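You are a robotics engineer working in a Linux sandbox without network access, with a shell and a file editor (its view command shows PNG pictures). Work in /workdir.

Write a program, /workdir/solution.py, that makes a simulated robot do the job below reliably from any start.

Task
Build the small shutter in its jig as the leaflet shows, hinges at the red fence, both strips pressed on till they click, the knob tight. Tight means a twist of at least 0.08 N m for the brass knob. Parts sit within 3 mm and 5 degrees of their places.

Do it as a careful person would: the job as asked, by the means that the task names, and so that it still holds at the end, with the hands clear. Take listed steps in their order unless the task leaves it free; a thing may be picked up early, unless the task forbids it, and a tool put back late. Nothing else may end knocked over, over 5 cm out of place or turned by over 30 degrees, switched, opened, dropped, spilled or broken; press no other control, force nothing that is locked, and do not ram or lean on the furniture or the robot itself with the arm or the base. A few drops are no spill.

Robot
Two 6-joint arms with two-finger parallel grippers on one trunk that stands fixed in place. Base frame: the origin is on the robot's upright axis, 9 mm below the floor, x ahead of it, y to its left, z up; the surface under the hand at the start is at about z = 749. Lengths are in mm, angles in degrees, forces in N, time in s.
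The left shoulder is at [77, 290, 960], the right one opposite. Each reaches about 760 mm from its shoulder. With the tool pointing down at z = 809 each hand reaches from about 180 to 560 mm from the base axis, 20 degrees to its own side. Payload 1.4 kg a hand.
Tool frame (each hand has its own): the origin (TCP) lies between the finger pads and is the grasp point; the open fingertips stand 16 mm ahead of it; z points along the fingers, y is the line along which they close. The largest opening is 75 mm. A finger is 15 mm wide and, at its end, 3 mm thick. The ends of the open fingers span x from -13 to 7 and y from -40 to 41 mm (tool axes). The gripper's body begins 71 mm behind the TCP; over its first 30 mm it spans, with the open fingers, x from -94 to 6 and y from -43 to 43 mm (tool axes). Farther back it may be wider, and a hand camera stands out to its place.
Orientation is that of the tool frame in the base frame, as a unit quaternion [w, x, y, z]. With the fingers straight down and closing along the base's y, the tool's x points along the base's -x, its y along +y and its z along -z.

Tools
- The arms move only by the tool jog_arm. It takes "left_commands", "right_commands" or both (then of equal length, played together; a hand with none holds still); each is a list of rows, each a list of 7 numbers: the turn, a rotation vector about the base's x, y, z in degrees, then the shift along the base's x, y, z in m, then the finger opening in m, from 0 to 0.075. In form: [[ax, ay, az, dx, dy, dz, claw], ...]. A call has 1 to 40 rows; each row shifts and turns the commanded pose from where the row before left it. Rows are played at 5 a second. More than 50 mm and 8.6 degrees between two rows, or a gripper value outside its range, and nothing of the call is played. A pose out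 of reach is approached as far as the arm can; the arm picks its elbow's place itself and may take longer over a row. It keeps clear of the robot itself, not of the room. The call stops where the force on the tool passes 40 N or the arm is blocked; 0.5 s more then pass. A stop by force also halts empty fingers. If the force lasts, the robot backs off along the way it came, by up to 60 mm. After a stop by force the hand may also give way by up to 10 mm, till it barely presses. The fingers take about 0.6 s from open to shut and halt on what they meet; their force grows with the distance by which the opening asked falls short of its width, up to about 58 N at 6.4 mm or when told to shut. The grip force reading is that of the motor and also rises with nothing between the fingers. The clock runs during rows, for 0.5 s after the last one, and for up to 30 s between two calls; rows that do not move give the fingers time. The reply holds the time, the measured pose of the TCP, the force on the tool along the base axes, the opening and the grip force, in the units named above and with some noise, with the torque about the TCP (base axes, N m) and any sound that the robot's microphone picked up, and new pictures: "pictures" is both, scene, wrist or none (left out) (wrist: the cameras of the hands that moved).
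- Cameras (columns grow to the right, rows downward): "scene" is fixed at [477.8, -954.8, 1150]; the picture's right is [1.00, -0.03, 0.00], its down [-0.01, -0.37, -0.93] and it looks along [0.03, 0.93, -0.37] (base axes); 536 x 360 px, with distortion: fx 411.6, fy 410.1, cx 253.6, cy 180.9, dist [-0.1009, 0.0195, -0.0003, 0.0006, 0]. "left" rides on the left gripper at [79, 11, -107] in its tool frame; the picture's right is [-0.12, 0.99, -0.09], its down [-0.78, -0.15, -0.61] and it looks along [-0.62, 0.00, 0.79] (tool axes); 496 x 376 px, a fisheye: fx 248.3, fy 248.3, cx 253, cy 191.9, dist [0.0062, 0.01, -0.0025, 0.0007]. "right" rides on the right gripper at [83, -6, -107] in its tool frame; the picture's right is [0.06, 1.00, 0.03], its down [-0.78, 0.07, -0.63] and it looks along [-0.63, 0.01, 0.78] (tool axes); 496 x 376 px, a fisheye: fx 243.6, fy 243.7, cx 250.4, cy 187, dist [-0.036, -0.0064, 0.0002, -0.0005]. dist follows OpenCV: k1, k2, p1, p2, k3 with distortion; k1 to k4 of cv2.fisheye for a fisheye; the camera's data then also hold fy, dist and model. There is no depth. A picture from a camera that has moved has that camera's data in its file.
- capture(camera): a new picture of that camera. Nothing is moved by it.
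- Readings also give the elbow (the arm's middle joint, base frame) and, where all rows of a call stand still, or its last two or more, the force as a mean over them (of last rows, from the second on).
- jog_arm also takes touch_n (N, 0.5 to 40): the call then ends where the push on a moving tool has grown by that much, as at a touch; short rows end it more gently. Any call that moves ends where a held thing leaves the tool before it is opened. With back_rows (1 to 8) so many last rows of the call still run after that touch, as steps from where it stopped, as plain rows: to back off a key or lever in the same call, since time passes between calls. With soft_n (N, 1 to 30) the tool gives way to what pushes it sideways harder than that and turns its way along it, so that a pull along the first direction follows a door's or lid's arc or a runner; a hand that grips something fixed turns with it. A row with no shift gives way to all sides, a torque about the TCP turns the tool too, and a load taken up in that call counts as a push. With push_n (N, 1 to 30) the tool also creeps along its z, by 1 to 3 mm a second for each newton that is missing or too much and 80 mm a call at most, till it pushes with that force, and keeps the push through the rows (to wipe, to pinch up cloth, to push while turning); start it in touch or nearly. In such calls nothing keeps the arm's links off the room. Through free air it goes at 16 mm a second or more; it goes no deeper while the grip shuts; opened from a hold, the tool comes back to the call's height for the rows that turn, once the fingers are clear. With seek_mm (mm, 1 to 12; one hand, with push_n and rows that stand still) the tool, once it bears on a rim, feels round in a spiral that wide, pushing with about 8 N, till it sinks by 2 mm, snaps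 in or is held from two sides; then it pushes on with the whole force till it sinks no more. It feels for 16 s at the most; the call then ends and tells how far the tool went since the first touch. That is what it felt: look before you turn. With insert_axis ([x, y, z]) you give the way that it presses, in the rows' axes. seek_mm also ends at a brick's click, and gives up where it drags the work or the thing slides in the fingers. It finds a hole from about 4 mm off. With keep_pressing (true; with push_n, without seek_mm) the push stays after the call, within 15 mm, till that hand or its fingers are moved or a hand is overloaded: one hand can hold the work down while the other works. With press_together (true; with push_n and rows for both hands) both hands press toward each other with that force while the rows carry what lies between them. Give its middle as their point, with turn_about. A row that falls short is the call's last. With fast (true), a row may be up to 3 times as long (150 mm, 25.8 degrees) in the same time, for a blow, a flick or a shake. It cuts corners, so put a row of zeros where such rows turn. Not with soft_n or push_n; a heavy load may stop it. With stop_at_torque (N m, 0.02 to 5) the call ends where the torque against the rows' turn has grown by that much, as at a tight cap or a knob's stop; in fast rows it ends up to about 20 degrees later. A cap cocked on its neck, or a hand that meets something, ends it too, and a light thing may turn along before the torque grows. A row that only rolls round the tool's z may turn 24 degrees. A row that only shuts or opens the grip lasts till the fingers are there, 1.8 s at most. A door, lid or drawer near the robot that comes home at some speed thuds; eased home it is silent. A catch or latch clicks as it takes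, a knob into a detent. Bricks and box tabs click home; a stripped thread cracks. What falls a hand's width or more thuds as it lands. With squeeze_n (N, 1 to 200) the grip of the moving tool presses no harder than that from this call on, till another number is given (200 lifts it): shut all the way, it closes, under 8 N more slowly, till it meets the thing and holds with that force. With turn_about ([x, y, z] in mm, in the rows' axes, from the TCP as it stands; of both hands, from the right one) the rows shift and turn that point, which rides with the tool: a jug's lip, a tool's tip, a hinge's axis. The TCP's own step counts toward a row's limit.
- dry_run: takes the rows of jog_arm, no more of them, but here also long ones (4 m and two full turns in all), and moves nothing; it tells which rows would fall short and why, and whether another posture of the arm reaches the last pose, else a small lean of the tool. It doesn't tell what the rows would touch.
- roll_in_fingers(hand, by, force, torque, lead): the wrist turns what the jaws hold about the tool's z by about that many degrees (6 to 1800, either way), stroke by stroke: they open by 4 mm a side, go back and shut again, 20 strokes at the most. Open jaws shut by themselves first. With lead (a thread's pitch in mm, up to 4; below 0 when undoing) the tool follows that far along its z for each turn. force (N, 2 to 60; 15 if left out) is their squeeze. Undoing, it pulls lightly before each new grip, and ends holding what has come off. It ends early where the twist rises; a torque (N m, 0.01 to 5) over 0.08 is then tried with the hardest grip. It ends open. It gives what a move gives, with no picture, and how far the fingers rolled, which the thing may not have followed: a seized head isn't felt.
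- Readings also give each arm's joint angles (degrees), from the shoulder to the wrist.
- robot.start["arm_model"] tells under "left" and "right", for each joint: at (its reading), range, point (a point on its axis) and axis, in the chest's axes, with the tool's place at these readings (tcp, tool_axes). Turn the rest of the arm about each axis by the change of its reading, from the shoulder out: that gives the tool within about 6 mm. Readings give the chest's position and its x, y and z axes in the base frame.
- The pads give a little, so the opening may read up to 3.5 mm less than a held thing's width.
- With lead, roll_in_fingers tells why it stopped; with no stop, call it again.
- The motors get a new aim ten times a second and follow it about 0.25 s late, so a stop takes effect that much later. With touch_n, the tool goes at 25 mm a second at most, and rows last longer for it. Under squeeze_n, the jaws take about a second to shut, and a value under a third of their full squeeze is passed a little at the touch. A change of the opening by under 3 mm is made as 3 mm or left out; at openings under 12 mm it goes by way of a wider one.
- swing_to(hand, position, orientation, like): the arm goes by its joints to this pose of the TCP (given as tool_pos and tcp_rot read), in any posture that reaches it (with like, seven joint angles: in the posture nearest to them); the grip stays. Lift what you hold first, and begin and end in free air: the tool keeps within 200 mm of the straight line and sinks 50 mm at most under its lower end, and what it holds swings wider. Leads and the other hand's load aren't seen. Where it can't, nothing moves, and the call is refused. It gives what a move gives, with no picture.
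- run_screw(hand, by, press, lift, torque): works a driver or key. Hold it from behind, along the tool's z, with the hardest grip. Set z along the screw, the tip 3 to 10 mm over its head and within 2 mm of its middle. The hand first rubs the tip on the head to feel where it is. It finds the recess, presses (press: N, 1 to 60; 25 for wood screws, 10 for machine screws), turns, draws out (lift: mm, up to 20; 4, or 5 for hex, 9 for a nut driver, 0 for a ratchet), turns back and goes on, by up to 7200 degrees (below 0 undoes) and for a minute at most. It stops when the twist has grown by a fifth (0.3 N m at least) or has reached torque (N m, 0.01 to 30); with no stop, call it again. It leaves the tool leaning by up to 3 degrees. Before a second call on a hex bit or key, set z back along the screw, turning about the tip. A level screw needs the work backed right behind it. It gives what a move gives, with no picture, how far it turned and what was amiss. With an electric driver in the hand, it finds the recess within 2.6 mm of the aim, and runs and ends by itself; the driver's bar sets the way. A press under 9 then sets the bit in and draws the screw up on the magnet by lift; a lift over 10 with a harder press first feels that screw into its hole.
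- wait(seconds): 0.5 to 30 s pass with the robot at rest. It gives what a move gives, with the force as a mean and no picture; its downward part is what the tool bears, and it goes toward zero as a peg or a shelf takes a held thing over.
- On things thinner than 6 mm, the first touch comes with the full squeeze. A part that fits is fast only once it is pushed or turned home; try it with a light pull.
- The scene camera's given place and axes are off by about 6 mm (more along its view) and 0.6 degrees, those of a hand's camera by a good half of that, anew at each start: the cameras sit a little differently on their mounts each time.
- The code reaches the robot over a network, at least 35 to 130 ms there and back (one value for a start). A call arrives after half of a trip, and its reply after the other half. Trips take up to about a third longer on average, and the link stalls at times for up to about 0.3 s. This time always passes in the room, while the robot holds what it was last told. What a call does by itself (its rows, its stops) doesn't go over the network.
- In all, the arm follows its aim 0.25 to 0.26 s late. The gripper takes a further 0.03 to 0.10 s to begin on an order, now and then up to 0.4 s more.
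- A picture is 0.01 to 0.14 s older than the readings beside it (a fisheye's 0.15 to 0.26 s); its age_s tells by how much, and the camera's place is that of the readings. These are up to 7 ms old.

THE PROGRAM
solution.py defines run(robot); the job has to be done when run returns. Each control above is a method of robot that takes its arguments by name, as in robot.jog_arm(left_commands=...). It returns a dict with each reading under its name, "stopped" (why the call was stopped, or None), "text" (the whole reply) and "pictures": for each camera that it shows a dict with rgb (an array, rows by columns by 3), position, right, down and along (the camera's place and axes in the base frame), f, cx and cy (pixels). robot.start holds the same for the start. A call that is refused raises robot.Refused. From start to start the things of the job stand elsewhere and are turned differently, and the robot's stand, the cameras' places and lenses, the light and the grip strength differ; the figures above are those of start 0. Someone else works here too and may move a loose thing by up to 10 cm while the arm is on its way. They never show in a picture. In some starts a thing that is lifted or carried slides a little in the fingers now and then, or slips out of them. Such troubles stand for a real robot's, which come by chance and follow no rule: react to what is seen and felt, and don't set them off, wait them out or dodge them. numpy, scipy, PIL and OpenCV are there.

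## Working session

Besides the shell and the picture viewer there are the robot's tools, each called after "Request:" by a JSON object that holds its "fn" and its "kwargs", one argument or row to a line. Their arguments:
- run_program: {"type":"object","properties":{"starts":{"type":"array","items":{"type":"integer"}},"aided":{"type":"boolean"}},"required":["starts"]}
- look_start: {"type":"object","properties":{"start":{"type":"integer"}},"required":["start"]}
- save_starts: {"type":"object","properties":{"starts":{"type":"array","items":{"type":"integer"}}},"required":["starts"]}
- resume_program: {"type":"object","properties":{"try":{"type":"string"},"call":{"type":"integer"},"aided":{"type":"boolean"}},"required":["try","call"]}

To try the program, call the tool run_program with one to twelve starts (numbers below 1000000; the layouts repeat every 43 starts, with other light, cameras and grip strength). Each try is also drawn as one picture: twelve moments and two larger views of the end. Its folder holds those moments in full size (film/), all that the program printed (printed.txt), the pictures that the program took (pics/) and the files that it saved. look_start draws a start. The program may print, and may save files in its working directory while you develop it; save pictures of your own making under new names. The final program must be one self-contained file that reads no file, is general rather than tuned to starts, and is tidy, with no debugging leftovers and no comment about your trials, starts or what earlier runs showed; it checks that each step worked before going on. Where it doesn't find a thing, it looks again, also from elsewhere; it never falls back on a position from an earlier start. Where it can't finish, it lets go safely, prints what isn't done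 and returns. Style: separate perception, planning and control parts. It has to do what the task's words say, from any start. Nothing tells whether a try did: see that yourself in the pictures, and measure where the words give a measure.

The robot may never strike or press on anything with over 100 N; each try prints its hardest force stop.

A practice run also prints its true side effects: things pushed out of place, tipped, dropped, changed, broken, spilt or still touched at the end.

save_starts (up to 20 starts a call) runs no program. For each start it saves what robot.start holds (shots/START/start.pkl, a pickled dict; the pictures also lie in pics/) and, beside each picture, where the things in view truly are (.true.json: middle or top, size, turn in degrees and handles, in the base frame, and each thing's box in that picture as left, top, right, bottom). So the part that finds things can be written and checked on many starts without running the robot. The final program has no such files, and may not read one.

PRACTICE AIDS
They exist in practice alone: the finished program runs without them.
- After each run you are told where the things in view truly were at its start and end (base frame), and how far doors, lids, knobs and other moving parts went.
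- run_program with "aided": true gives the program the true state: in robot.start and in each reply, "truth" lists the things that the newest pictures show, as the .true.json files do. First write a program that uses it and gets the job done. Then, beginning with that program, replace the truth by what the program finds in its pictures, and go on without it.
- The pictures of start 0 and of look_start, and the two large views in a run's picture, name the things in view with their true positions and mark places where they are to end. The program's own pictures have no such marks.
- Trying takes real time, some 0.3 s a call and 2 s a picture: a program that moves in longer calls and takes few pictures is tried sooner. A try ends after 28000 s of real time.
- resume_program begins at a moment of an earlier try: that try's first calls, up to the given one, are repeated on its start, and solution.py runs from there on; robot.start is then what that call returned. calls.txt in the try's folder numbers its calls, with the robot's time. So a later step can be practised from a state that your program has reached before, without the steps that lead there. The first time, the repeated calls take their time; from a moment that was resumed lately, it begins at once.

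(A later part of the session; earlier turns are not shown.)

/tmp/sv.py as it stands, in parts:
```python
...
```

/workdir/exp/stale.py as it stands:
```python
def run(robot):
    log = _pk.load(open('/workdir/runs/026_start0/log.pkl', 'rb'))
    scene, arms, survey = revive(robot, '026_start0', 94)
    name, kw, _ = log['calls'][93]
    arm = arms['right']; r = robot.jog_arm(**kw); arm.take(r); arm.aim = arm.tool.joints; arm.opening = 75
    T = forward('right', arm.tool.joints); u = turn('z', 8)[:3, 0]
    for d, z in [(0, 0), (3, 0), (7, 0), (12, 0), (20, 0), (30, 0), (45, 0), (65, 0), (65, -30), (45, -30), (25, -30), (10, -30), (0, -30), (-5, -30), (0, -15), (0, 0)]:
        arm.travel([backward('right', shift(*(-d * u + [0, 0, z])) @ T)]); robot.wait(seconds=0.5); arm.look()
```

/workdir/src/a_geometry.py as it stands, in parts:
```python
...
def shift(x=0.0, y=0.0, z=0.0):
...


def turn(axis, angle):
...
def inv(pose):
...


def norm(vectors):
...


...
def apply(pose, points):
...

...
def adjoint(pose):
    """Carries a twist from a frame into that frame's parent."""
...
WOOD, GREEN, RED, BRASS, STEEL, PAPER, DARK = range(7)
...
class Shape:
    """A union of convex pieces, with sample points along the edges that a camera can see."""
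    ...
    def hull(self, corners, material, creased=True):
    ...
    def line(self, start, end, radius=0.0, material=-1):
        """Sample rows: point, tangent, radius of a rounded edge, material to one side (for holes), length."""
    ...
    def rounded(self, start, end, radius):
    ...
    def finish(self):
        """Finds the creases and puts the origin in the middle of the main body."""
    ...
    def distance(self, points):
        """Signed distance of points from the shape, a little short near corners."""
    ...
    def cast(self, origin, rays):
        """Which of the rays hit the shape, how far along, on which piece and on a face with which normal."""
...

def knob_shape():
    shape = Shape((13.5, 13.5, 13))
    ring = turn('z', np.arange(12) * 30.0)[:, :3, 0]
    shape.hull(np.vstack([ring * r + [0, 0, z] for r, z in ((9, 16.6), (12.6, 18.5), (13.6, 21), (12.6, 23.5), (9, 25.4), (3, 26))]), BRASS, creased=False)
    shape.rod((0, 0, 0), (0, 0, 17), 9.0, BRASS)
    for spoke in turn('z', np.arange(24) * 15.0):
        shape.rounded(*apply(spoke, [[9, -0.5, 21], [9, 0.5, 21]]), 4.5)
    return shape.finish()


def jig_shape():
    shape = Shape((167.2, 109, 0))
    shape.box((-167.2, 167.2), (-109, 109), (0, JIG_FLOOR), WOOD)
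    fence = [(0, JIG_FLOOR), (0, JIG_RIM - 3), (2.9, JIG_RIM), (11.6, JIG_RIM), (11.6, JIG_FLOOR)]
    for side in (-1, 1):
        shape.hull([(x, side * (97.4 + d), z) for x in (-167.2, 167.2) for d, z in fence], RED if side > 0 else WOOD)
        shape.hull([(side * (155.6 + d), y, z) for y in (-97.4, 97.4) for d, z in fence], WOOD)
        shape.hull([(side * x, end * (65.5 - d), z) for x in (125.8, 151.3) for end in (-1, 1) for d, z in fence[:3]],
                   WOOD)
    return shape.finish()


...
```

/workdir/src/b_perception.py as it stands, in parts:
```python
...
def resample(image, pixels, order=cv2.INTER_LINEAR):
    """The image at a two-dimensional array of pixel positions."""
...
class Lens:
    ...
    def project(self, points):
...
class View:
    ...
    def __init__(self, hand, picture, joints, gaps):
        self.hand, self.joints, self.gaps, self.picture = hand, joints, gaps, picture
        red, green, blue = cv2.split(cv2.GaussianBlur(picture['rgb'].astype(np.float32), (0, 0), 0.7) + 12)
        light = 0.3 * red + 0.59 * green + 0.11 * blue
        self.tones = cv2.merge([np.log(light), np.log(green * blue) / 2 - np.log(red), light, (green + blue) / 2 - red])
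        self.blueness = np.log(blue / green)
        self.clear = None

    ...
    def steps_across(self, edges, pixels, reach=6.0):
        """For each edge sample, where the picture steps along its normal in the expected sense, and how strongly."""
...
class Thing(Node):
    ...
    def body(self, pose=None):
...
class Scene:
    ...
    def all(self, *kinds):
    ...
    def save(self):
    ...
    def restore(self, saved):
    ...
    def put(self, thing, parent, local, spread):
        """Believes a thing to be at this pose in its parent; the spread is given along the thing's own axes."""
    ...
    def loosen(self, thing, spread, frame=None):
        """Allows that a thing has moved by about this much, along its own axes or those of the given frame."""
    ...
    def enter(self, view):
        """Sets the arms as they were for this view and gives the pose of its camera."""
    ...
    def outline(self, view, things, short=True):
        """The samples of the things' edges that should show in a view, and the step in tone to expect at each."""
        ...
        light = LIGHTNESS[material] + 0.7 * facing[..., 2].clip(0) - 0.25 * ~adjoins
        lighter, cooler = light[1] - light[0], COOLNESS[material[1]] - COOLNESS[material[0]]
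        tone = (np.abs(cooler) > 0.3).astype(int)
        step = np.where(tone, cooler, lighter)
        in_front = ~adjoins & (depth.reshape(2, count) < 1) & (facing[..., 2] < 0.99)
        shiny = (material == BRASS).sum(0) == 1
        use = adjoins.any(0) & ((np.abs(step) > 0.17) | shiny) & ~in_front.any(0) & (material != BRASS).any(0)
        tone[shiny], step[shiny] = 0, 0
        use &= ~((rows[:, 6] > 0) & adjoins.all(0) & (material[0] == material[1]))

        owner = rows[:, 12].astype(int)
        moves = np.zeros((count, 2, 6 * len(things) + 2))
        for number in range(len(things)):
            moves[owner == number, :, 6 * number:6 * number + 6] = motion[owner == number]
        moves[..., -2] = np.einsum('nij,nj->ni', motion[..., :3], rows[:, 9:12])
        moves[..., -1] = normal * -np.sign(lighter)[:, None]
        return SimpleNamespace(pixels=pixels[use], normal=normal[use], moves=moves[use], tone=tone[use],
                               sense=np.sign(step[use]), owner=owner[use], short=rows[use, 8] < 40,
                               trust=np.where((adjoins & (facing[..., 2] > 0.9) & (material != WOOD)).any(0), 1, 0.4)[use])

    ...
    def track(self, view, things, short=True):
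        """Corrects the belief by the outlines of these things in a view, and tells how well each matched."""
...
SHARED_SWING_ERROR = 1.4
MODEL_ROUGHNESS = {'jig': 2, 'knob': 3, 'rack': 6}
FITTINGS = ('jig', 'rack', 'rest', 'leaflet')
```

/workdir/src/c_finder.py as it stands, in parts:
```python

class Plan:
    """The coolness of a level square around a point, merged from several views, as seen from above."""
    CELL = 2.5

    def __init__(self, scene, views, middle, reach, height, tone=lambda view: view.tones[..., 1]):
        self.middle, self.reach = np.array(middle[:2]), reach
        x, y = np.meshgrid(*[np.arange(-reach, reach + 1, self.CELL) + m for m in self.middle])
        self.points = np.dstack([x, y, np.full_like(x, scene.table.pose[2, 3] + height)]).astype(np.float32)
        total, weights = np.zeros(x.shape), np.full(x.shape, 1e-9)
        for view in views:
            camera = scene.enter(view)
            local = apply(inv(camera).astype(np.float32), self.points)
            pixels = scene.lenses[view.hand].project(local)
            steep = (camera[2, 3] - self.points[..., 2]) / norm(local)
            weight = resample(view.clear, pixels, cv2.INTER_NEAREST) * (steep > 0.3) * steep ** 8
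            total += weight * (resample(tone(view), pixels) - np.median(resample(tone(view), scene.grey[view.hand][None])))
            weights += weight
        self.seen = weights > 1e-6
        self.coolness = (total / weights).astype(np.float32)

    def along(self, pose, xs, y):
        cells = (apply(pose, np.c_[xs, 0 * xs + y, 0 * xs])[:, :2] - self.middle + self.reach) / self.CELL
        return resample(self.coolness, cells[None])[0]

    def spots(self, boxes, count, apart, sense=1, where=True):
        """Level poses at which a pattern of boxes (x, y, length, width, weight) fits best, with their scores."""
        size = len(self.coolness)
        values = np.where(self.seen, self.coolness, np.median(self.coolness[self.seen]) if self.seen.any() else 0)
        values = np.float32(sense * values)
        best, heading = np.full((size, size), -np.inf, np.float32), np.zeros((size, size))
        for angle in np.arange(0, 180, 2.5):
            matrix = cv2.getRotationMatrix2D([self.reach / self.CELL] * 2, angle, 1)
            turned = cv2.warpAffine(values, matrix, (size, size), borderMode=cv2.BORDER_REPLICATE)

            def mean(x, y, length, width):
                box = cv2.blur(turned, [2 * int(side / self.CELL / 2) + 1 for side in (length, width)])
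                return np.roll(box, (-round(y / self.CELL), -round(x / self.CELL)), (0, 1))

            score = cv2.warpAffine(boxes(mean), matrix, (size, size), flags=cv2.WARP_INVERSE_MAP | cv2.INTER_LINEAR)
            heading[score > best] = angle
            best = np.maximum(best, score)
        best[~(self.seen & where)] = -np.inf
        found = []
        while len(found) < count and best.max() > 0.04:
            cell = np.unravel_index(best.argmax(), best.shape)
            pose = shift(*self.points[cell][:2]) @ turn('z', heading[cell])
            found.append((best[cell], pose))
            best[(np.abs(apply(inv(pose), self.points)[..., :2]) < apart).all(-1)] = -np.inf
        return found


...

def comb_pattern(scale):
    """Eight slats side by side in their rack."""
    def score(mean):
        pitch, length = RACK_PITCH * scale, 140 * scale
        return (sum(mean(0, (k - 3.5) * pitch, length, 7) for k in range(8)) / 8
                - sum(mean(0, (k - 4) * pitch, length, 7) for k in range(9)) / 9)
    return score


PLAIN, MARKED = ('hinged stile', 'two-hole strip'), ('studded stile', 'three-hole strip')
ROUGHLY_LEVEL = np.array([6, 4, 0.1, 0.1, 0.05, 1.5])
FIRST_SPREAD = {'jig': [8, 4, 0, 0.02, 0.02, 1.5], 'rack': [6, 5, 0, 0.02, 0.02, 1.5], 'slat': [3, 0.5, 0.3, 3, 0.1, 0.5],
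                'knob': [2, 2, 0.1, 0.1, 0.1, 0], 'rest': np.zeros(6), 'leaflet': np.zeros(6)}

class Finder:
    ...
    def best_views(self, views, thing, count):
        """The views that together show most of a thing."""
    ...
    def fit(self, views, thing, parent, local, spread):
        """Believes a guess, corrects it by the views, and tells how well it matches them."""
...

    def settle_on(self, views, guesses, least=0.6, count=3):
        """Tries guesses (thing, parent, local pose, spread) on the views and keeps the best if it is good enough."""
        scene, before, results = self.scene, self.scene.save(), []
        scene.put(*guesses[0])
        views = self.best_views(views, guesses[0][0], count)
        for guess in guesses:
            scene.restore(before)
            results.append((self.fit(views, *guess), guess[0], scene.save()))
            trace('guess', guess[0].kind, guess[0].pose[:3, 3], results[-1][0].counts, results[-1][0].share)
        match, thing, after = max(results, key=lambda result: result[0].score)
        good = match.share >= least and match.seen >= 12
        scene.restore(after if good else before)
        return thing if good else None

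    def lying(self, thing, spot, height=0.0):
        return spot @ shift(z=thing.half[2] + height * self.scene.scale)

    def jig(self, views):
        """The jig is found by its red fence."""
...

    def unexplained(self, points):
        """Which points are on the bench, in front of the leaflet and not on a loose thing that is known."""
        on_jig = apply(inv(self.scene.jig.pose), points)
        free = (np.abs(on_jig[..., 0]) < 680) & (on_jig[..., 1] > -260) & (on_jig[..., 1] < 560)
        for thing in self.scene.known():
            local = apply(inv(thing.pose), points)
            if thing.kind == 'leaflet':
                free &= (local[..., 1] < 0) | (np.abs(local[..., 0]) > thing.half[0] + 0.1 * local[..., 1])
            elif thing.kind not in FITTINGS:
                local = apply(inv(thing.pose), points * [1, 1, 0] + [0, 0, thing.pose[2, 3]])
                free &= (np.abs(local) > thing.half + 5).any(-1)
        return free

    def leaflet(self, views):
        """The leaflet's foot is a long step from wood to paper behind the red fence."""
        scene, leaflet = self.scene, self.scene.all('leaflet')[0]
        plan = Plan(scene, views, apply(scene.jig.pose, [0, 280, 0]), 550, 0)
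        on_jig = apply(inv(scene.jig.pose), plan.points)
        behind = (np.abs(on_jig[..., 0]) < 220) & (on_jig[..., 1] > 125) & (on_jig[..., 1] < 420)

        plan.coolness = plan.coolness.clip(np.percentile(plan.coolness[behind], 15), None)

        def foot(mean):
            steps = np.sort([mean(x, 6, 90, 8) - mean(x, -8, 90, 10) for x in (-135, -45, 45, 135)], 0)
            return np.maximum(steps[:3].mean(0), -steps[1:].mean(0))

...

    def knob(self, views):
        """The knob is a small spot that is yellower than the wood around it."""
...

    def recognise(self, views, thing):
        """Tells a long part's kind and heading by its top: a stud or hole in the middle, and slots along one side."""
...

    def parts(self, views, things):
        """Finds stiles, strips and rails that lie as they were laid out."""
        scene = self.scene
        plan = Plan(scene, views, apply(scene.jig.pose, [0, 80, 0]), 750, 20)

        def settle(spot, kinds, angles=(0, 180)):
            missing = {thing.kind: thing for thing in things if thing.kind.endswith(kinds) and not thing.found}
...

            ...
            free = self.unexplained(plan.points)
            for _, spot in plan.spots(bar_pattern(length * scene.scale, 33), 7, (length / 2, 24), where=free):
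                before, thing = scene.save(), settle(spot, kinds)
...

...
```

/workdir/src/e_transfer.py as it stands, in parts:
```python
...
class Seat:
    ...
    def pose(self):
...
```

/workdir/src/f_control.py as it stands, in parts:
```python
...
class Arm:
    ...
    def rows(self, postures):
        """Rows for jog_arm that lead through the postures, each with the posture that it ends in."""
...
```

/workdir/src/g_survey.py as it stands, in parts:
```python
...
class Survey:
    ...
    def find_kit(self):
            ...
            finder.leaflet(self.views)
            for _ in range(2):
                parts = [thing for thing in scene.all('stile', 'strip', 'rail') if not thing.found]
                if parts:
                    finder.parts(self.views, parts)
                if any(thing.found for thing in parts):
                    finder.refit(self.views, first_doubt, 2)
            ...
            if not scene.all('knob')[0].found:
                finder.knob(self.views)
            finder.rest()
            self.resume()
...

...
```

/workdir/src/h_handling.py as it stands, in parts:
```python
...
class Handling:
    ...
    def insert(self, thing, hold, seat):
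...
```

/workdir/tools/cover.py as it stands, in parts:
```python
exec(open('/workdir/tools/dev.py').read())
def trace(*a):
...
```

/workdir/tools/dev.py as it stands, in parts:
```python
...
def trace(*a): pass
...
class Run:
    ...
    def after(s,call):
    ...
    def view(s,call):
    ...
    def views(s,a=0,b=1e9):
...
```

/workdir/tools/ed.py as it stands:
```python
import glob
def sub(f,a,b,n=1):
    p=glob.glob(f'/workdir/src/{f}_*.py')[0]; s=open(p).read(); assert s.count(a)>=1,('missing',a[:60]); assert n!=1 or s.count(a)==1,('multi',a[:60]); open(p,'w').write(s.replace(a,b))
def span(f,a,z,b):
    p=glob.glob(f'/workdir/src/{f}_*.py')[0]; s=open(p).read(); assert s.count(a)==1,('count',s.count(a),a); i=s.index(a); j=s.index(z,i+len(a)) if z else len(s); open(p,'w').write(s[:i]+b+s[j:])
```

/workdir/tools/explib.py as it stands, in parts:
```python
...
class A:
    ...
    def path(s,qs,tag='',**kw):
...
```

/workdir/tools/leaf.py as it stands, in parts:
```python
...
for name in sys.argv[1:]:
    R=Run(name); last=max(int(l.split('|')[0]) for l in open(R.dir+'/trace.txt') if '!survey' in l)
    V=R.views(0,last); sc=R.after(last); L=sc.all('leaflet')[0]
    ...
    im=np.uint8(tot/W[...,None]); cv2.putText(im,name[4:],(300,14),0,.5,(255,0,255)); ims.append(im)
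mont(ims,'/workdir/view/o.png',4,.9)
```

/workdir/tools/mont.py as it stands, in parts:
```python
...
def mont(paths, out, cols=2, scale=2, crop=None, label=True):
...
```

```bash
cd /workdir && grep -n "knob" runs/028_start10/trace.txt | grep -v guess | cut -d: -f2 | cut -c1-90 | head -12; cat > /tmp/k.py <<'E'
exec(open('/workdir/tools/dev.py').read())
ims=[]
for name in ['028_start10','028_start12','028_start14','026_start1','026_start2','028_start9','026_start0']:
    R=Run(name); cs=sorted({int(l.split('|')[0]) for l in open(R.dir+'/trace.txt') if 'sight knob' in l})
    for c in cs[:3]:
        v=R.view(c); sc=R.after(c); k=sc.all('knob')[0]; l=apply(inv(sc.enter(v)),k.pose[:3,3]); px=sc.lenses[v.hand].project(l); z=125/(26/norm(l)*245)
        im=cv2.warpAffine(np.ascontiguousarray(v.picture['rgb'][...,::-1]),np.array([[z,0,125-z*px[0]],[0,z,125-z*px[1]]]),(250,250),flags=cv2.INTER_CUBIC); k.found=True
        for p in sc.outline(v,[k]).pixels: cv2.circle(im,tuple(np.int32((p-px)*z+125)),1,(255,0,0),-1)
        cv2.putText(im,'%s %d'%(name[4:],c),(3,14),0,.45,(255,0,255)); ims.append(im)
mont(ims[:12],'/workdir/view/o.png',6,1)
E
rm -f view/o.png; python3 /tmp/k.py
```

```text
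28|51 move knob 7.04 False right right False False
31|72 sight knob [ 0.  0. 23. 17.] [ 0.84  0.71  0.01  0.   -0.    0.  ]
31|72 sight knob [ 0.  0. 23. 17.] [ 1.72  1.21 -0.    0.   -0.   -0.01]
33|76 sight knob [ 0.  0. 27. 19.] [ 0.29 -0.2  -0.   -0.   -0.   -0.  ]
33|76 sight knob [ 0.  0. 27. 18.] [ 0.56 -0.19 -0.01 -0.   -0.    0.01]
37|85 move knob 5.25 True right right False False
39|90 sight knob [ 0.  0. 16. 14.] [ 0.3   0.   -0.12  0.02 -0.06 -0.  ]
39|90 sight knob [ 0.  0. 16. 13.] [ 1.8   0.04 -0.78  0.02 -1.39  0.  ]
526|1046 move knob 0.61 False right right False True
528|1050 sight knob [ 0.  0. 22. 20.] [ 0.29  0.43  0.02  0.    0.   -0.  ]
528|1050 sight knob [ 0.  0. 22. 20.] [ 0.35  0.54  0.02  0.    0.   -0.  ]
530|1054 sight knob [ 0.  0. 20. 16.] [ 0.2   0.02  0.01  0.    0.   -0.  ]
```

View /workdir/view/o.png

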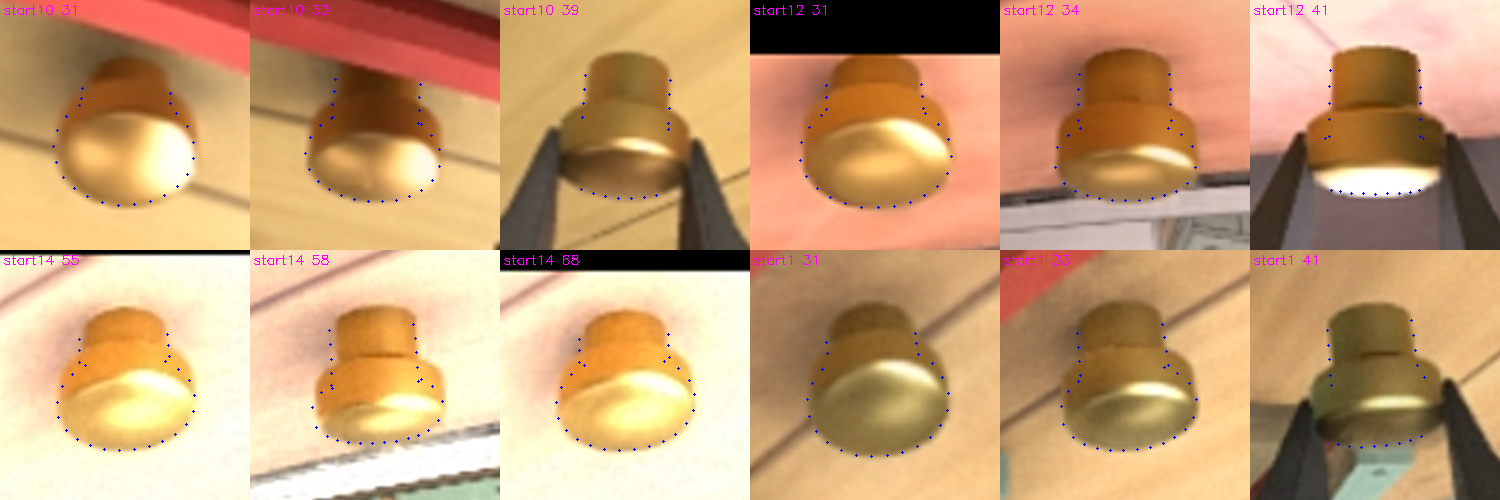

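```bash
cd /workdir && cat > /tmp/e.py <<'E'
import sys; sys.path.insert(0,'tools')
from ed import *
span('a','def knob_shape','def jig_shape','''def knob_shape(neck=8.8, head=13.3, under=13.0, rim=22.0, top=26.0):
    shape = Shape((head, head, 13))
    ring = turn('z', np.arange(20) * 18.0)[:, :3, 0]
    for profile in ((neck, 0), (neck, under)), ((head, under), (head, rim + 0.7), (10, top - 1.3), (4, top)):
        shape.hull(np.vstack([ring * r + [0, 0, z] for r, z in profile]), BRASS, creased=False)
    for radius, low, high in ((neck, 0, under), (head, under, rim)):
        shape.rounded((0, 0, low), (0, 0, high), radius)
        circle = ring * (radius + 0.1) + [0, 0, low]
        shape.samples += [shape.line(*ends) for ends in zip(circle, np.roll(circle, 1, 0))]
    for spoke in turn('z', np.arange(20) * 18.0):
        shape.rounded(*apply(spoke, [[head - 2.6, -0.5, rim], [head - 2.6, 0.5, rim]]), 2.6)
    return shape.finish()


''')
E
python3 /tmp/e.py; cat > /tmp/k.py <<'E'
exec(open('/workdir/tools/dev.py').read())
C=[]
for name in ['028_start10','028_start12','028_start14','026_start1','026_start2']:
    R=Run(name); cs=sorted({int(l.split('|')[0]) for l in open(R.dir+'/trace.txt') if 'sight knob' in l})
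    for c in cs[:3]:
        v=R.view(c); sc=R.after(c); k=sc.all('knob')[0]; k.found=True; sc.loosen(k,[1.5,1.5,1.5*k.held,2*k.held,2*k.held,0]); C.append((name,c,v,sc,k,sc.save()))
def ev(p):
    sh=knob_shape(*p); out=[]
    for name,c,v,sc,k,sv in C:
        sc.restore(sv); k.shape=sh; sc.random=np.random.default_rng(0); sc.track(v,[k]); e=sc.outline(v,[k]); o,s=v.steps_across(e,e.pixels)
        out.append((s/.15*np.exp(-(o/.8)**2)).max(1).mean())
    return np.mean(out)
p=np.array([8.8,13.3,13,22,26]); b=ev(p); print(b)
for it in range(3):
    for i in (0,1,2,3):
        for d in (-1,1):
            q=p.copy(); q[i]+=d*[.2,.2,.6,.5][i]; s=ev(q)
            if s>b: p,b=q,s
print(p,b); ev(p); ims=[]
for name,c,v,sc,k,sv in C[:12]:
        l=apply(inv(sc.enter(v)),k.pose[:3,3]); px=sc.lenses[v.hand].project(l); z=100/(26/norm(l)*245)
        im=cv2.warpAffine(np.ascontiguousarray(v.picture['rgb'][...,::-1]),np.array([[z,0,100-z*px[0]],[0,z,100-z*px[1]]]),(200,200),flags=cv2.INTER_CUBIC); k.found=True
        for q in sc.outline(v,[k]).pixels: cv2.circle(im,tuple(np.int32((q-px)*z+100)),1,(255,0,0),-1)
        m=sc.track(v,[k])[k]; cv2.putText(im,'%d/%d'%(m.seen,m.total),(3,14),0,.45,(255,0,255)); ims.append(im)
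mont(ims[:12],'/workdir/view/o.png',6,1)
E
rm -f view/o.png; python3 /tmp/k.py
```

```text
0.6365989778633704
[ 8.6 13.3 13.6 22.  26. ] 0.6933194746898901
```

View /workdir/view/o.png

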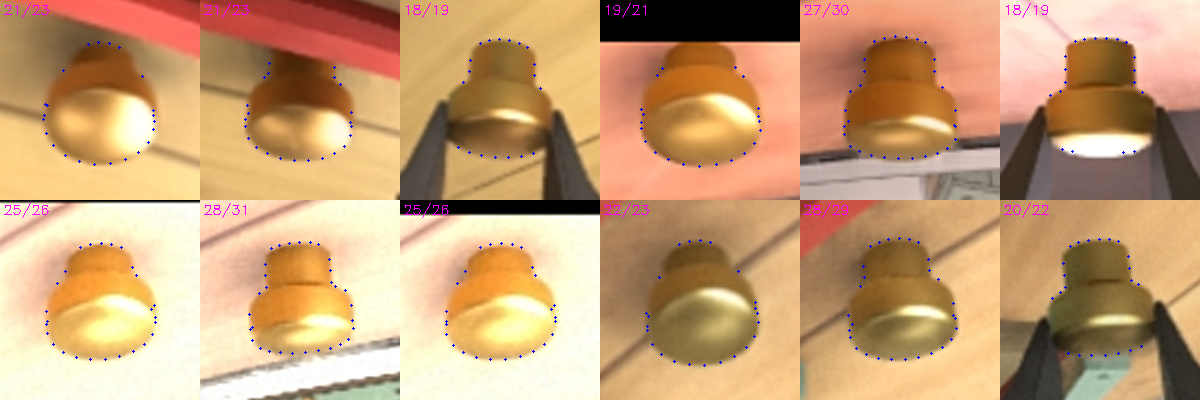

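```bash
cd /workdir && cat > /tmp/e.py <<'E'
import sys; sys.path.insert(0,'tools')
from ed import *
sub('a','neck=8.8, head=13.3, under=13.0','neck=8.6, head=13.3, under=13.6')
sub('b',"'knob': 3,","'knob': 2,")
sub('b',"        self.blueness = np.log(blue / green)\n","        self.blueness, self.burnt = np.log(blue / green), np.uint8(light > 258)\n")
sub('b',"""        use &= ~((rows[:, 6] > 0) & adjoins.all(0) & (material[0] == material[1]))
""","""        use &= ~((rows[:, 6] > 0) & adjoins.all(0) & (material[0] == material[1]))
        burnt = sum(view.burnt.T[tuple(np.int32(pixels + side * normal + 0.5).T)] for side in (-2, 2))
        step[(burnt == 1) & (tone == 1)] = 0
        use &= burnt < 2
""")
span('c','class Plan:','def comb_pattern','''class Plan:
    """The coolness of a level square around a point, merged from several views, as seen from above."""
    CELL, STEEPNESS = 2.5, 8

    def __init__(self, scene, views, middle, reach, height):
        self.scene, self.middle, self.reach = scene, np.array(middle[:2]), reach
        x, y = np.meshgrid(*[np.arange(-reach, reach + 1, self.CELL) + m for m in self.middle])
        self.points = np.dstack([x, y, np.full_like(x, scene.table.pose[2, 3] + height)]).astype(np.float32)
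        total, weights = 0, np.full(x.shape, 1e-9, np.float32)
        for view in views:
            camera = scene.enter(view).astype(np.float32)
            local = apply(inv(camera), self.points)
            pixels = scene.lenses[view.hand].project(local)
            steep = (camera[2, 3] - self.points[..., 2]) / norm(local)
            weight = resample(view.clear, pixels, cv2.INTER_NEAREST) * (steep > 0.3) * steep ** self.STEEPNESS
            total += weight * self.sample(view, pixels)
            weights += weight
        self.seen, self.values = weights > 1e-6, total / weights

    def sample(self, view, pixels):
        """The fingers are grey, so they show the picture's colour cast."""
        tone = view.tones[..., 1]
        return resample(tone, pixels) - np.median(resample(tone, self.scene.grey[view.hand][None]))

    def along(self, pose, xs, y):
        cells = (apply(pose, np.c_[xs, 0 * xs + y, 0 * xs])[:, :2] - self.middle + self.reach) / self.CELL
        return resample(self.values, cells[None])[0]

    def layers(self, angles):
        values = np.where(self.seen, self.values, np.median(self.values[self.seen]) if self.seen.any() else 0)
        return [np.float32(values)] * len(angles)

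    def spots(self, pattern, count, apart, sense=1, where=True):
        """Level poses at which a pattern, made of the means over boxes (x, y, length, width), scores best."""
        size, angles = len(self.values), np.arange(0, 180, 2.5)
        best, heading = np.full((size, size), -np.inf, np.float32), np.zeros((size, size))
        for angle, layer in zip(angles, self.layers(angles)):
            matrix = cv2.getRotationMatrix2D([self.reach / self.CELL] * 2, angle, 1)
            turned = cv2.warpAffine(sense * layer, matrix, (size, size), borderMode=cv2.BORDER_REPLICATE)

            def mean(x, y, length, width):
                box = cv2.blur(turned, [2 * int(side / self.CELL / 2) + 1 for side in (length, width)])
                return np.roll(box, (-round(y / self.CELL), -round(x / self.CELL)), (0, 1))

            score = cv2.warpAffine(pattern(mean), matrix, (size, size), flags=cv2.WARP_INVERSE_MAP | cv2.INTER_LINEAR)
            heading[score > best] = angle
            best = np.maximum(best, score)
        return self.peaks(best * where, count, apart, heading)

    def peaks(self, scores, count, apart, heading=None):
        scores, found = scores * self.seen, []
        while len(found) < count and scores.max() > 0.04:
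            cell = np.unravel_index(scores.argmax(), scores.shape)
            pose = shift(*self.points[cell][:2]) @ turn('z', 0 if heading is None else heading[cell])
            found.append((scores[cell], pose))
            scores[(np.abs(apply(inv(pose), self.points)[..., :2]) <= apart).all(-1)] = 0
        return found


class BluenessPlan(Plan):
    def sample(self, view, pixels):
        return resample(view.blueness, pixels) - np.median(resample(view.blueness, self.scene.grey[view.hand][None]))

    def yellow_spots(self, count, where):
        blue = np.where(self.seen, self.values, 9).clip(None, np.median(np.r_[0, self.values[where & self.seen]]))
        disc = cv2.getStructuringElement(cv2.MORPH_ELLIPSE, (17, 17))
        return self.peaks(where * cv2.GaussianBlur(cv2.morphologyEx(blue, cv2.MORPH_BLACKHAT, disc), (0, 0), 2.5), count, 25)


class EdgePlan(Plan):
    """The edges that no known thing explains, each as a complex number at twice the angle of its normal."""
    STEEPNESS = 4

    def sample(self, view, pixels):
        known = self.scene.outline(view, [thing for thing in self.scene.known() if thing.kind not in FITTINGS[2:]])
        dashes = known.pixels[:, None] + known.normal[:, None, ::-1] * [[3, -3], [-3, 3]]
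        unexplained = cv2.polylines(np.ones_like(view.clear), list(np.int32(dashes + 0.5)), False, 0, 3)
        tones = resample(view.tones, pixels)[..., :2]
        doubled = (cv2.Sobel(tones, -1, 1, 0) + 1j * cv2.Sobel(tones, -1, 0, 1)) ** 2 @ np.float32([1, 2])
        return doubled / (np.abs(doubled) + 0.3) * resample(unexplained, pixels, cv2.INTER_NEAREST)

    def layers(self, angles):
        return (np.float32(-(self.values * np.exp(-2j * np.radians(angle))).real) for angle in angles)

    def rings(self, radius, count, where):
        """Places around which edges go round on all sides."""
        offsets = self.CELL * (np.arange(-8, 9) + 1j * np.arange(-8, 9)[:, None])
        sectors = []
        for side in 1j ** np.arange(0, 4, 2 / 3):
            weight = np.exp(-((np.abs(offsets) - radius) / 2.2) ** 2) * (np.abs(np.angle(offsets / side)) < 0.7)
            kernel = np.exp(2j * np.angle(offsets)) * weight / weight.sum()
            sectors.append(cv2.filter2D(self.values.real, -1, kernel.real) + cv2.filter2D(self.values.imag, -1, kernel.imag))
        return self.peaks(where * (np.mean(sectors, 0) + np.min(sectors, 0)), count, 12)


def bar_pattern(length, width):
    """A bar that is cooler than both its sides in each of its thirds, and cooler than what lies beyond its ends."""
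    def score(mean):
        thirds = [mean(x, 0, length / 3, width - 4) for x in (-length / 3, 0, length / 3)]
        sides = [mean(0, y * (width / 2 + 9), length, 10) for y in (-1, 1)]
        ends = sum(mean(x * (length / 2 - 12), 0, 20, width - 4) - mean(x * (length / 2 + 12), 0, 20, width - 4)
                   for x in (-1, 1))
        return 0.7 * (np.minimum.reduce(thirds) - 0.7 * np.maximum(*sides) - 0.3 * np.minimum(*sides)) + 0.15 * ends
    return score


def frame_pattern(length, width):
    """Edges along the four sides of a bar."""
    def score(mean):
        sides = [mean(x * length / 4, y * width / 2, length / 2, 5) for x in (-1, 1) for y in (-1, 1)]
        ends = [mean(x * length / 2, 0, 5, width - 4) for x in (-1, 1)]
        return (sum(sides) + 2 * np.minimum.reduce(sides) - sum(ends)) / 8
    return score


''')
sub('c',"plan.coolness = plan.coolness.clip(np.percentile(plan.coolness[behind], 15), None)","plan.values = plan.values.clip(np.percentile(plan.values[behind], 15), None)")
span('c','    def knob(self, views)','    def recognise','''    def knob(self, views, middle, reach):
        """The knob is a small ring of edges or a yellow spot. It stands, unless it is clearly seen to lie."""
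        scene, knob = self.scene, self.scene.all('knob')[0]
        plan = BluenessPlan(scene, views, middle, reach, 14)
        free = self.unexplained(plan.points)
        spots = plan.yellow_spots(2, free)
        for height, count in ((22, 4), (32, 2), (13, 2)):
            spots += EdgePlan(scene, views, middle, reach, height).rings(knob.half[0], count, free)
        standing = [self.resting(knob, spot) for _, spot in spots]
        if not self.settle_on(views, standing, least=0.8, count=5):
            fallen = [(knob, parent, local @ turn('z', heading) @ turn('x', 85), [3, 1.5, 3, 6, 10, 0])
                      for _, parent, local, _ in standing for heading in range(0, 360, 45)]
            upended = [(knob, parent, local @ turn('x', 180), spread) for _, parent, local, spread in standing]
            self.settle_on(views, standing + fallen + upended, least=0.7, count=5)

    def resting(self, thing, spot, roll=0):
        """A guess of how a part, rolled about its length, comes to rest when it is let down at a level spot."""
        scene, half = self.scene, np.abs(turn('x', roll)[:3, :3]) @ thing.half
        x, y = np.meshgrid(np.linspace(-1, 1, 61) * (half[0] - 6), np.linspace(-0.6, 0.6, 5) * half[1])
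        above = scene.table.pose @ spot @ shift(z=3000)
        depth = scene.cast(above[:3, 3], np.c_[x.ravel(), y.ravel(), np.full(x.size, -3000)] @ above[:3, :3].T)[0]
        ground, slopes = 3000 * (1 - depth).reshape(x.shape).max(0), np.linspace(-0.4, 0.4, 161)
        heights = (ground - slopes[:, None] * x[0]).max(1)
        k = (heights + 3 * np.abs(slopes)).argmin()
        local = spot @ shift(z=heights[k]) @ turn('y', -np.degrees(np.arctan(slopes[k]))) @ shift(z=half[2]) @ turn('x', roll)
        if thing.kind == 'knob':
            return thing, scene.table, local, FIRST_SPREAD['knob']
        if heights[k] < 0.5 and roll % 90 == 0:
            return thing, scene.table, local, np.abs(adjoint(turn('x', roll))) @ ROUGHLY_LEVEL
        return thing, scene.table, local, TUMBLED

    def stray(self, views, thing, middle, reach, likely=()):
        """Finds a long part at one of the likely poses, or else on any face, also on top of other things."""
        scene, length, spots = self.scene, 2 * thing.half[0], []
        guesses = [(thing, scene.table, inv(scene.table.pose) @ pose, [3, 1, 1, 2, 0.3, 0.5]) for pose in likely]
        if self.settle_on(views, guesses, least=0.8, count=5):
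            return
        for height, (kind, pattern) in itertools.product((14, 34), ((Plan, bar_pattern), (EdgePlan, frame_pattern))):
            plan = kind(scene, views, middle, reach, height)
            free = self.unexplained(plan.points, parts=kind is Plan)
            for width in np.unique(np.round(thing.half[1:] / 2.5) * 5):
                for _, spot in plan.spots(pattern(length, width), 2, (length / 3, 12), where=free):
                    offsets = [np.abs(inv(other) @ spot)[[0, 1, 1], [3, 3, 0]] for other in spots]
                    spots += [spot] * all((offset > (9, 5, 0.06)).any() for offset in offsets)
        turns = (0, 180)[:1 + ('stile' in thing.kind)]
        for spot, heading, half_roll, roll in itertools.product(spots, turns, turns, range(0, 180, 30)):
            guesses.append(self.resting(thing, spot @ turn('z', heading), half_roll + roll))
        self.settle_on(views, guesses, least=0.68, count=5)

''')
span('c','    def settle_on(','    def lying(','''    def overlaps(self, thing):
        """Whether a part is believed to be sunk in the bench or in another part."""
        core = apply(thing.pose, np.outer(np.linspace(-0.7, 0.7, 9), thing.half * [1, 0, 0]))
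        others = [other.body() for other in self.scene.known() if other is not thing and other.kind not in FITTINGS]
        inside = sum(shape.distance(apply(inv(pose), core)) < 1 for shape, pose in others)
        return thing.kind != 'jig' and np.count_nonzero(inside + (core[:, 2] < self.scene.table.pose[2, 3])) > 3

    def settle_on(self, views, guesses, least=0.6, count=3):
        """Tries guesses (thing, parent, local pose, spread) on the views and keeps the best if it is good enough.

        Many guesses are first thinned out on fewer views.
        """
        scene, before, results, chosen = self.scene, self.scene.save(), [], {}
        for used, kept in ((1, 40), (2, 6), (count, 0)):
            if len(guesses) > kept:
                results = []
                for guess in guesses:
                    thing, place = guess[0], tuple(np.round(guess[2][:2, 3] / 60))
                    scene.put(*guess)
                    chosen[place] = chosen.get(place) or self.best_views(views, thing, count)
                    match = self.fit(chosen[place][:used], *guess)
                    if not self.overlaps(thing):
                        results.append((match, (thing, guess[1], thing.local, guess[3]), kept or scene.save()))
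                    scene.restore(before)
                results.sort(key=lambda result: -result[0].score * result[0].share)
                trace('guess', len(guesses), *['%s %s %d/%d' % (r[1][0].kind, r[1][2][:3, 3].round(), r[0].seen, r[0].total) for r in results[:4]])
                guesses = [result[1] for result in results[:kept]]
        if results and results[0][0].share >= least and results[0][0].seen >= 12:
            scene.restore(results[0][2])
            return results[0][1][0]
        return None

''')
sub('c','''    def unexplained(self, points):
        """Which points are on the bench, in front of the leaflet and not on a loose thing that is known."""''','''    def unexplained(self, points, parts=True):
        """Which points are on the bench, in front of the leaflet and, if so asked, not on a known part."""''')
sub('c',"            elif thing.kind not in FITTINGS:\n                local","            elif parts and thing.kind not in FITTINGS:\n                local")
sub('c',"ROUGHLY_LEVEL = np.array([6, 4, 0.1, 0.1, 0.05, 1.5])\n","ROUGHLY_LEVEL, TUMBLED = np.array([6, 4, 0.1, 0.1, 0.05, 1.5]), np.array([6, 4, 4, 9, 2.5, 2.5])\n")
sub('c',"PLAIN, MARKED = ('hinged stile', 'two-hole strip'), ('studded stile', 'three-hole strip')\n","")
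sub('c',"'knob': [2, 2, 0.1","'knob': [3, 3, 0.1")
sub('c',"""        plan = Plan(scene, views, apply(scene.jig.pose, [0, 80, 0]), 750, 20)

        def settle""","""        plan = kind_of_plan(scene, views, apply(scene.jig.pose, [0, 80, 0]), 750, 20)

        def settle""")
sub('c',"def parts(self, views, things):","def parts(self, views, things, kind_of_plan, pattern):")
sub('c',"plan.spots(bar_pattern(length * scene.scale, 33), 7,","plan.spots(pattern(length * scene.scale, 32), 7,")
span('g',"            for _ in range(2):\n                parts","                if any(thing.found for thing in parts)",'''            for method in ((Plan, bar_pattern), (Plan, bar_pattern), (EdgePlan, frame_pattern)):
                parts = [thing for thing in scene.all('stile', 'strip', 'rail') if not thing.found]
                if parts:
                    finder.parts(self.views, parts, *method)
''')
sub('g',"                finder.knob(self.views)\n            finder.rest","                finder.knob(self.views, apply(scene.jig.pose, [0, 100, 0]), 500)\n            finder.rest")
E
python3 /tmp/e.py; (T=1 python3 tools/sv.py 028_start8 028_start14 028_start11 | grep -E "^start|guess.*knob|Error|line" | cut -c1-250 &  T=1 python3 tools/sv.py 034_start23 034_start27 026_start1 034_start19 | grep -E "^start|guess.*knob" | cut -c1-250; wait)
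```

```text
guess 10 knob [594.  59.  13.] 31/50 knob [587.  63.  13.] 30/49 knob [600.  66.  13.] 23/49 knob [654. 265.  29.] 16/40
guess 6 knob [593.  60.  13.] 95/118 knob [587.  63.  13.] 84/121 knob [598.  66.  13.] 60/121 knob [147. 443.  13.] 21/63
start8 16 21s err 1.3/2.4 dz 0.7 scale +0.001+-0.001 hin 88 stu 87 cro 91 two 92 thr 89 sla 78 kno 79 jig 84 [] []
guess 10 knob [679.  62.  13.] 41/47 knob [672.  59.  13.] 30/47 knob [550. 370.  13.] 25/38 knob [214. 347.  13.] 11/14
guess 6 knob [679.  62.  13.] 107/120 knob [674.  61.  13.] 89/120 knob [ 684. -327.   13.] 72/116 knob [ 476. -400.   13.] 63/116
start14 16 27s err 19.7/139.9 dz 1.6 scale +0.002+-0.002 hin 82 stu 84 cro 69 two 91 thr 95 sla 78 kno 89 jig 82 [('cross rail', array([330., 324., 753.]))] []
guess 10 knob [ 599. -309.   13.] 42/47 knob [ 597. -307.   13.] 37/46 knob [ 591. -303.   29.] 31/53 knob [ 607. -305.   13.] 27/46
guess 6 knob [ 594. -307.   13.] 94/115 knob [ 596. -308.   13.] 87/113 knob [ 589. -303.   30.] 75/129 knob [ 605. -304.   13.] 64/110
start23 16 21s err 14.5/16.2 dz -0.5 scale -0.000+-0.002 hin 90 stu 83 cro 87 two 94 thr 95 sla 72 kno 75 jig 83 [('hinged stile', array([ 516., -486.,  757.])), ('studded stile', array([ 531., -404.,  762.])), ('cross rail', array([670., 238., 747.]
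guess 10 knob [ 691. -297.   13.] 40/45 knob [ 682. -297.   13.] 31/45 knob [ 682. -297.   13.] 31/45 knob [ 256. -395.   13.] 20/37
guess 6 knob [ 691. -297.   13.] 106/116 knob [ 682. -297.   13.] 82/115 knob [ 682. -297.   13.] 82/115 knob [ 256. -392.   13.] 33/74
start27 16 21s err 3.5/6.1 dz -2.0 scale +0.002+-0.002 hin 80 stu 85 cro 89 two 94 thr 94 sla 62 kno 93 jig 84 [('slat', array([474., 198., 756.]))] []
guess 10 knob [618.   1.  13.] 41/46 knob [615.  -0.  13.] 39/46 knob [614.   3.  13.] 37/46 knob [284. 432.  13.] 23/36
guess 6 knob [617.   1.  13.] 111/121 knob [617.   0.  13.] 110/120 knob [616.   1.  13.] 109/120 knob [285. 432.  13.] 53/83
start1 16 21s err 0.9/2.1 dz 0.5 scale -0.001+-0.002 hin 84 stu 84 cro 87 two 97 thr 96 sla 76 kno 93 jig 84 [] []
guess 10 knob [523. -92.  13.] 42/50 knob [512. -99.  13.] 33/49 knob [ 511. -100.   13.] 29/49 knob [528. -89.  13.] 28/48
guess 6 knob [ 510. -100.   13.] 78/120 knob [ 510. -101.   13.] 75/120 knob [527. -89.  13.] 74/120 knob [512. -99.  13.] 70/119
guess 100 knob [531. -89.  13.] 23/26 knob [523. -92.  13.] 23/27 knob [527. -90.  12.] 31/43 knob [523. -91.  13.] 21/27
guess 40 knob [526. -92.  12.] 55/74 knob [ 512. -100.   11.] 41/54 knob [512. -99.  11.] 43/60 knob [513. -92.  12.] 33/45
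guess 6 knob [524. -93.  13.] 118/182 knob [511. -99.  10.] 78/111 knob [511. -95.  12.] 70/109 knob [ 510. -100.   10.] 79/128
guess 10 knob [523. -93.  13.] 41/49 knob [ 510. -101.   13.] 32/49 knob [527. -89.  13.] 28/48 knob [511. -99.  13.] 29/49
guess 6 knob [524. -92.  13.] 91/120 knob [ 509. -102.   13.] 70/120 knob [ 509. -101.   13.] 68/120 knob [512. -99.  13.] 62/119
guess 100 knob [523. -93.  13.] 23/27 knob [526. -91.  12.] 26/35 knob [525. -91.  13.] 21/28 knob [524. -92.  13.] 29/43
guess 40 knob [525. -92.  13.] 60/76 knob [523. -92.  13.] 41/48 knob [518. -92.  12.] 47/63 knob [ 511. -101.   12.] 49/67
guess 6 knob [517. -92.  12.] 94/128 knob [ 510. -100.   11.] 84/125 knob [517. -93.  12.] 83/130 knob [516. -97.  13.] 100/166
start19 16 40s err 1.7/5.0 dz 1.6 scale -0.000+-0.002 hin 90 stu 78 cro 88 two 90 thr 90 sla 63 kno 65 jig 79 [] []Traceback (most recent call last):
  File "/workdir/tools/sv.py", line 35, in <module>
    t0=time.process_time(); R,sc,s,last=replay(name); t1=time.process_time()-t0
                                        ~~~~~~^^^^^^
  File "/workdir/tools/sv.py", line 13, in replay
    s=S(sc,None,R.start); s.find_kit(); return R,sc,s,last
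                          ~~~~~~~~~~^^
  File "/workdir/src/g_survey.py", line 81, in find_kit
    first_doubt = self.first_look()
  File "/workdir/src/g_survey.py", line 50, in first_look
    self.finder.refit(self.views, first_doubt, 6)
    ~~~~~~~~~~~~~~~~~^^^^^^^^^^^^^^^^^^^^^^^^^^^^
  File "/workdir/src/c_finder.py", line 216, in refit
    before, match = scene.save(), sum(scene.track(view, things).values(), Match())
                                      ~~~~~~~~~~~^^^^^^^^^^^^^^
  File "/workdir/src/b_perception.py", line 472, in track
    edges, seen = self.absorb(view, lambda: self.outline(view, things, short), relation, noise)
                  ~~~~~~~~~~~^^^^^^^^^^^^^^^^^^^^^^^^^^^^^^^^^^^^^^^^^^^^^^^^^^^^^^^^^^^^^^^^^^
  File "/workdir/src/b_perception.py", line 442, in absorb
    edges = draw()
  File "/workdir/src/b_perception.py", line 472, in <lambda>
    edges, seen = self.absorb(view, lambda: self.outline(view, things, short), relation, noise)
                                            ~~~~~~~~~~~~^^^^^^^^^^^^^^^^^^^^^
  File "/workdir/src/b_perception.py", line 379, in outline
    burnt = sum(view.burnt.T[tuple(np.int32(pixels + side * normal + 0.5).T)] for side in (-2, 2))
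  File "/workdir/src/b_perception.py", line 379, in <genexpr>
    burnt = sum(view.burnt.T[tuple(np.int32(pixels + side * normal + 0.5).T)] for side in (-2, 2))
                ~~~~~~~~~~~~^^^^^^^^^^^^^^^^^^^^^^^^^^^^^^^^^^^^^^^^^^^^^^^^^
IndexError: index 496 is out of bounds for axis 0 with size 496
```

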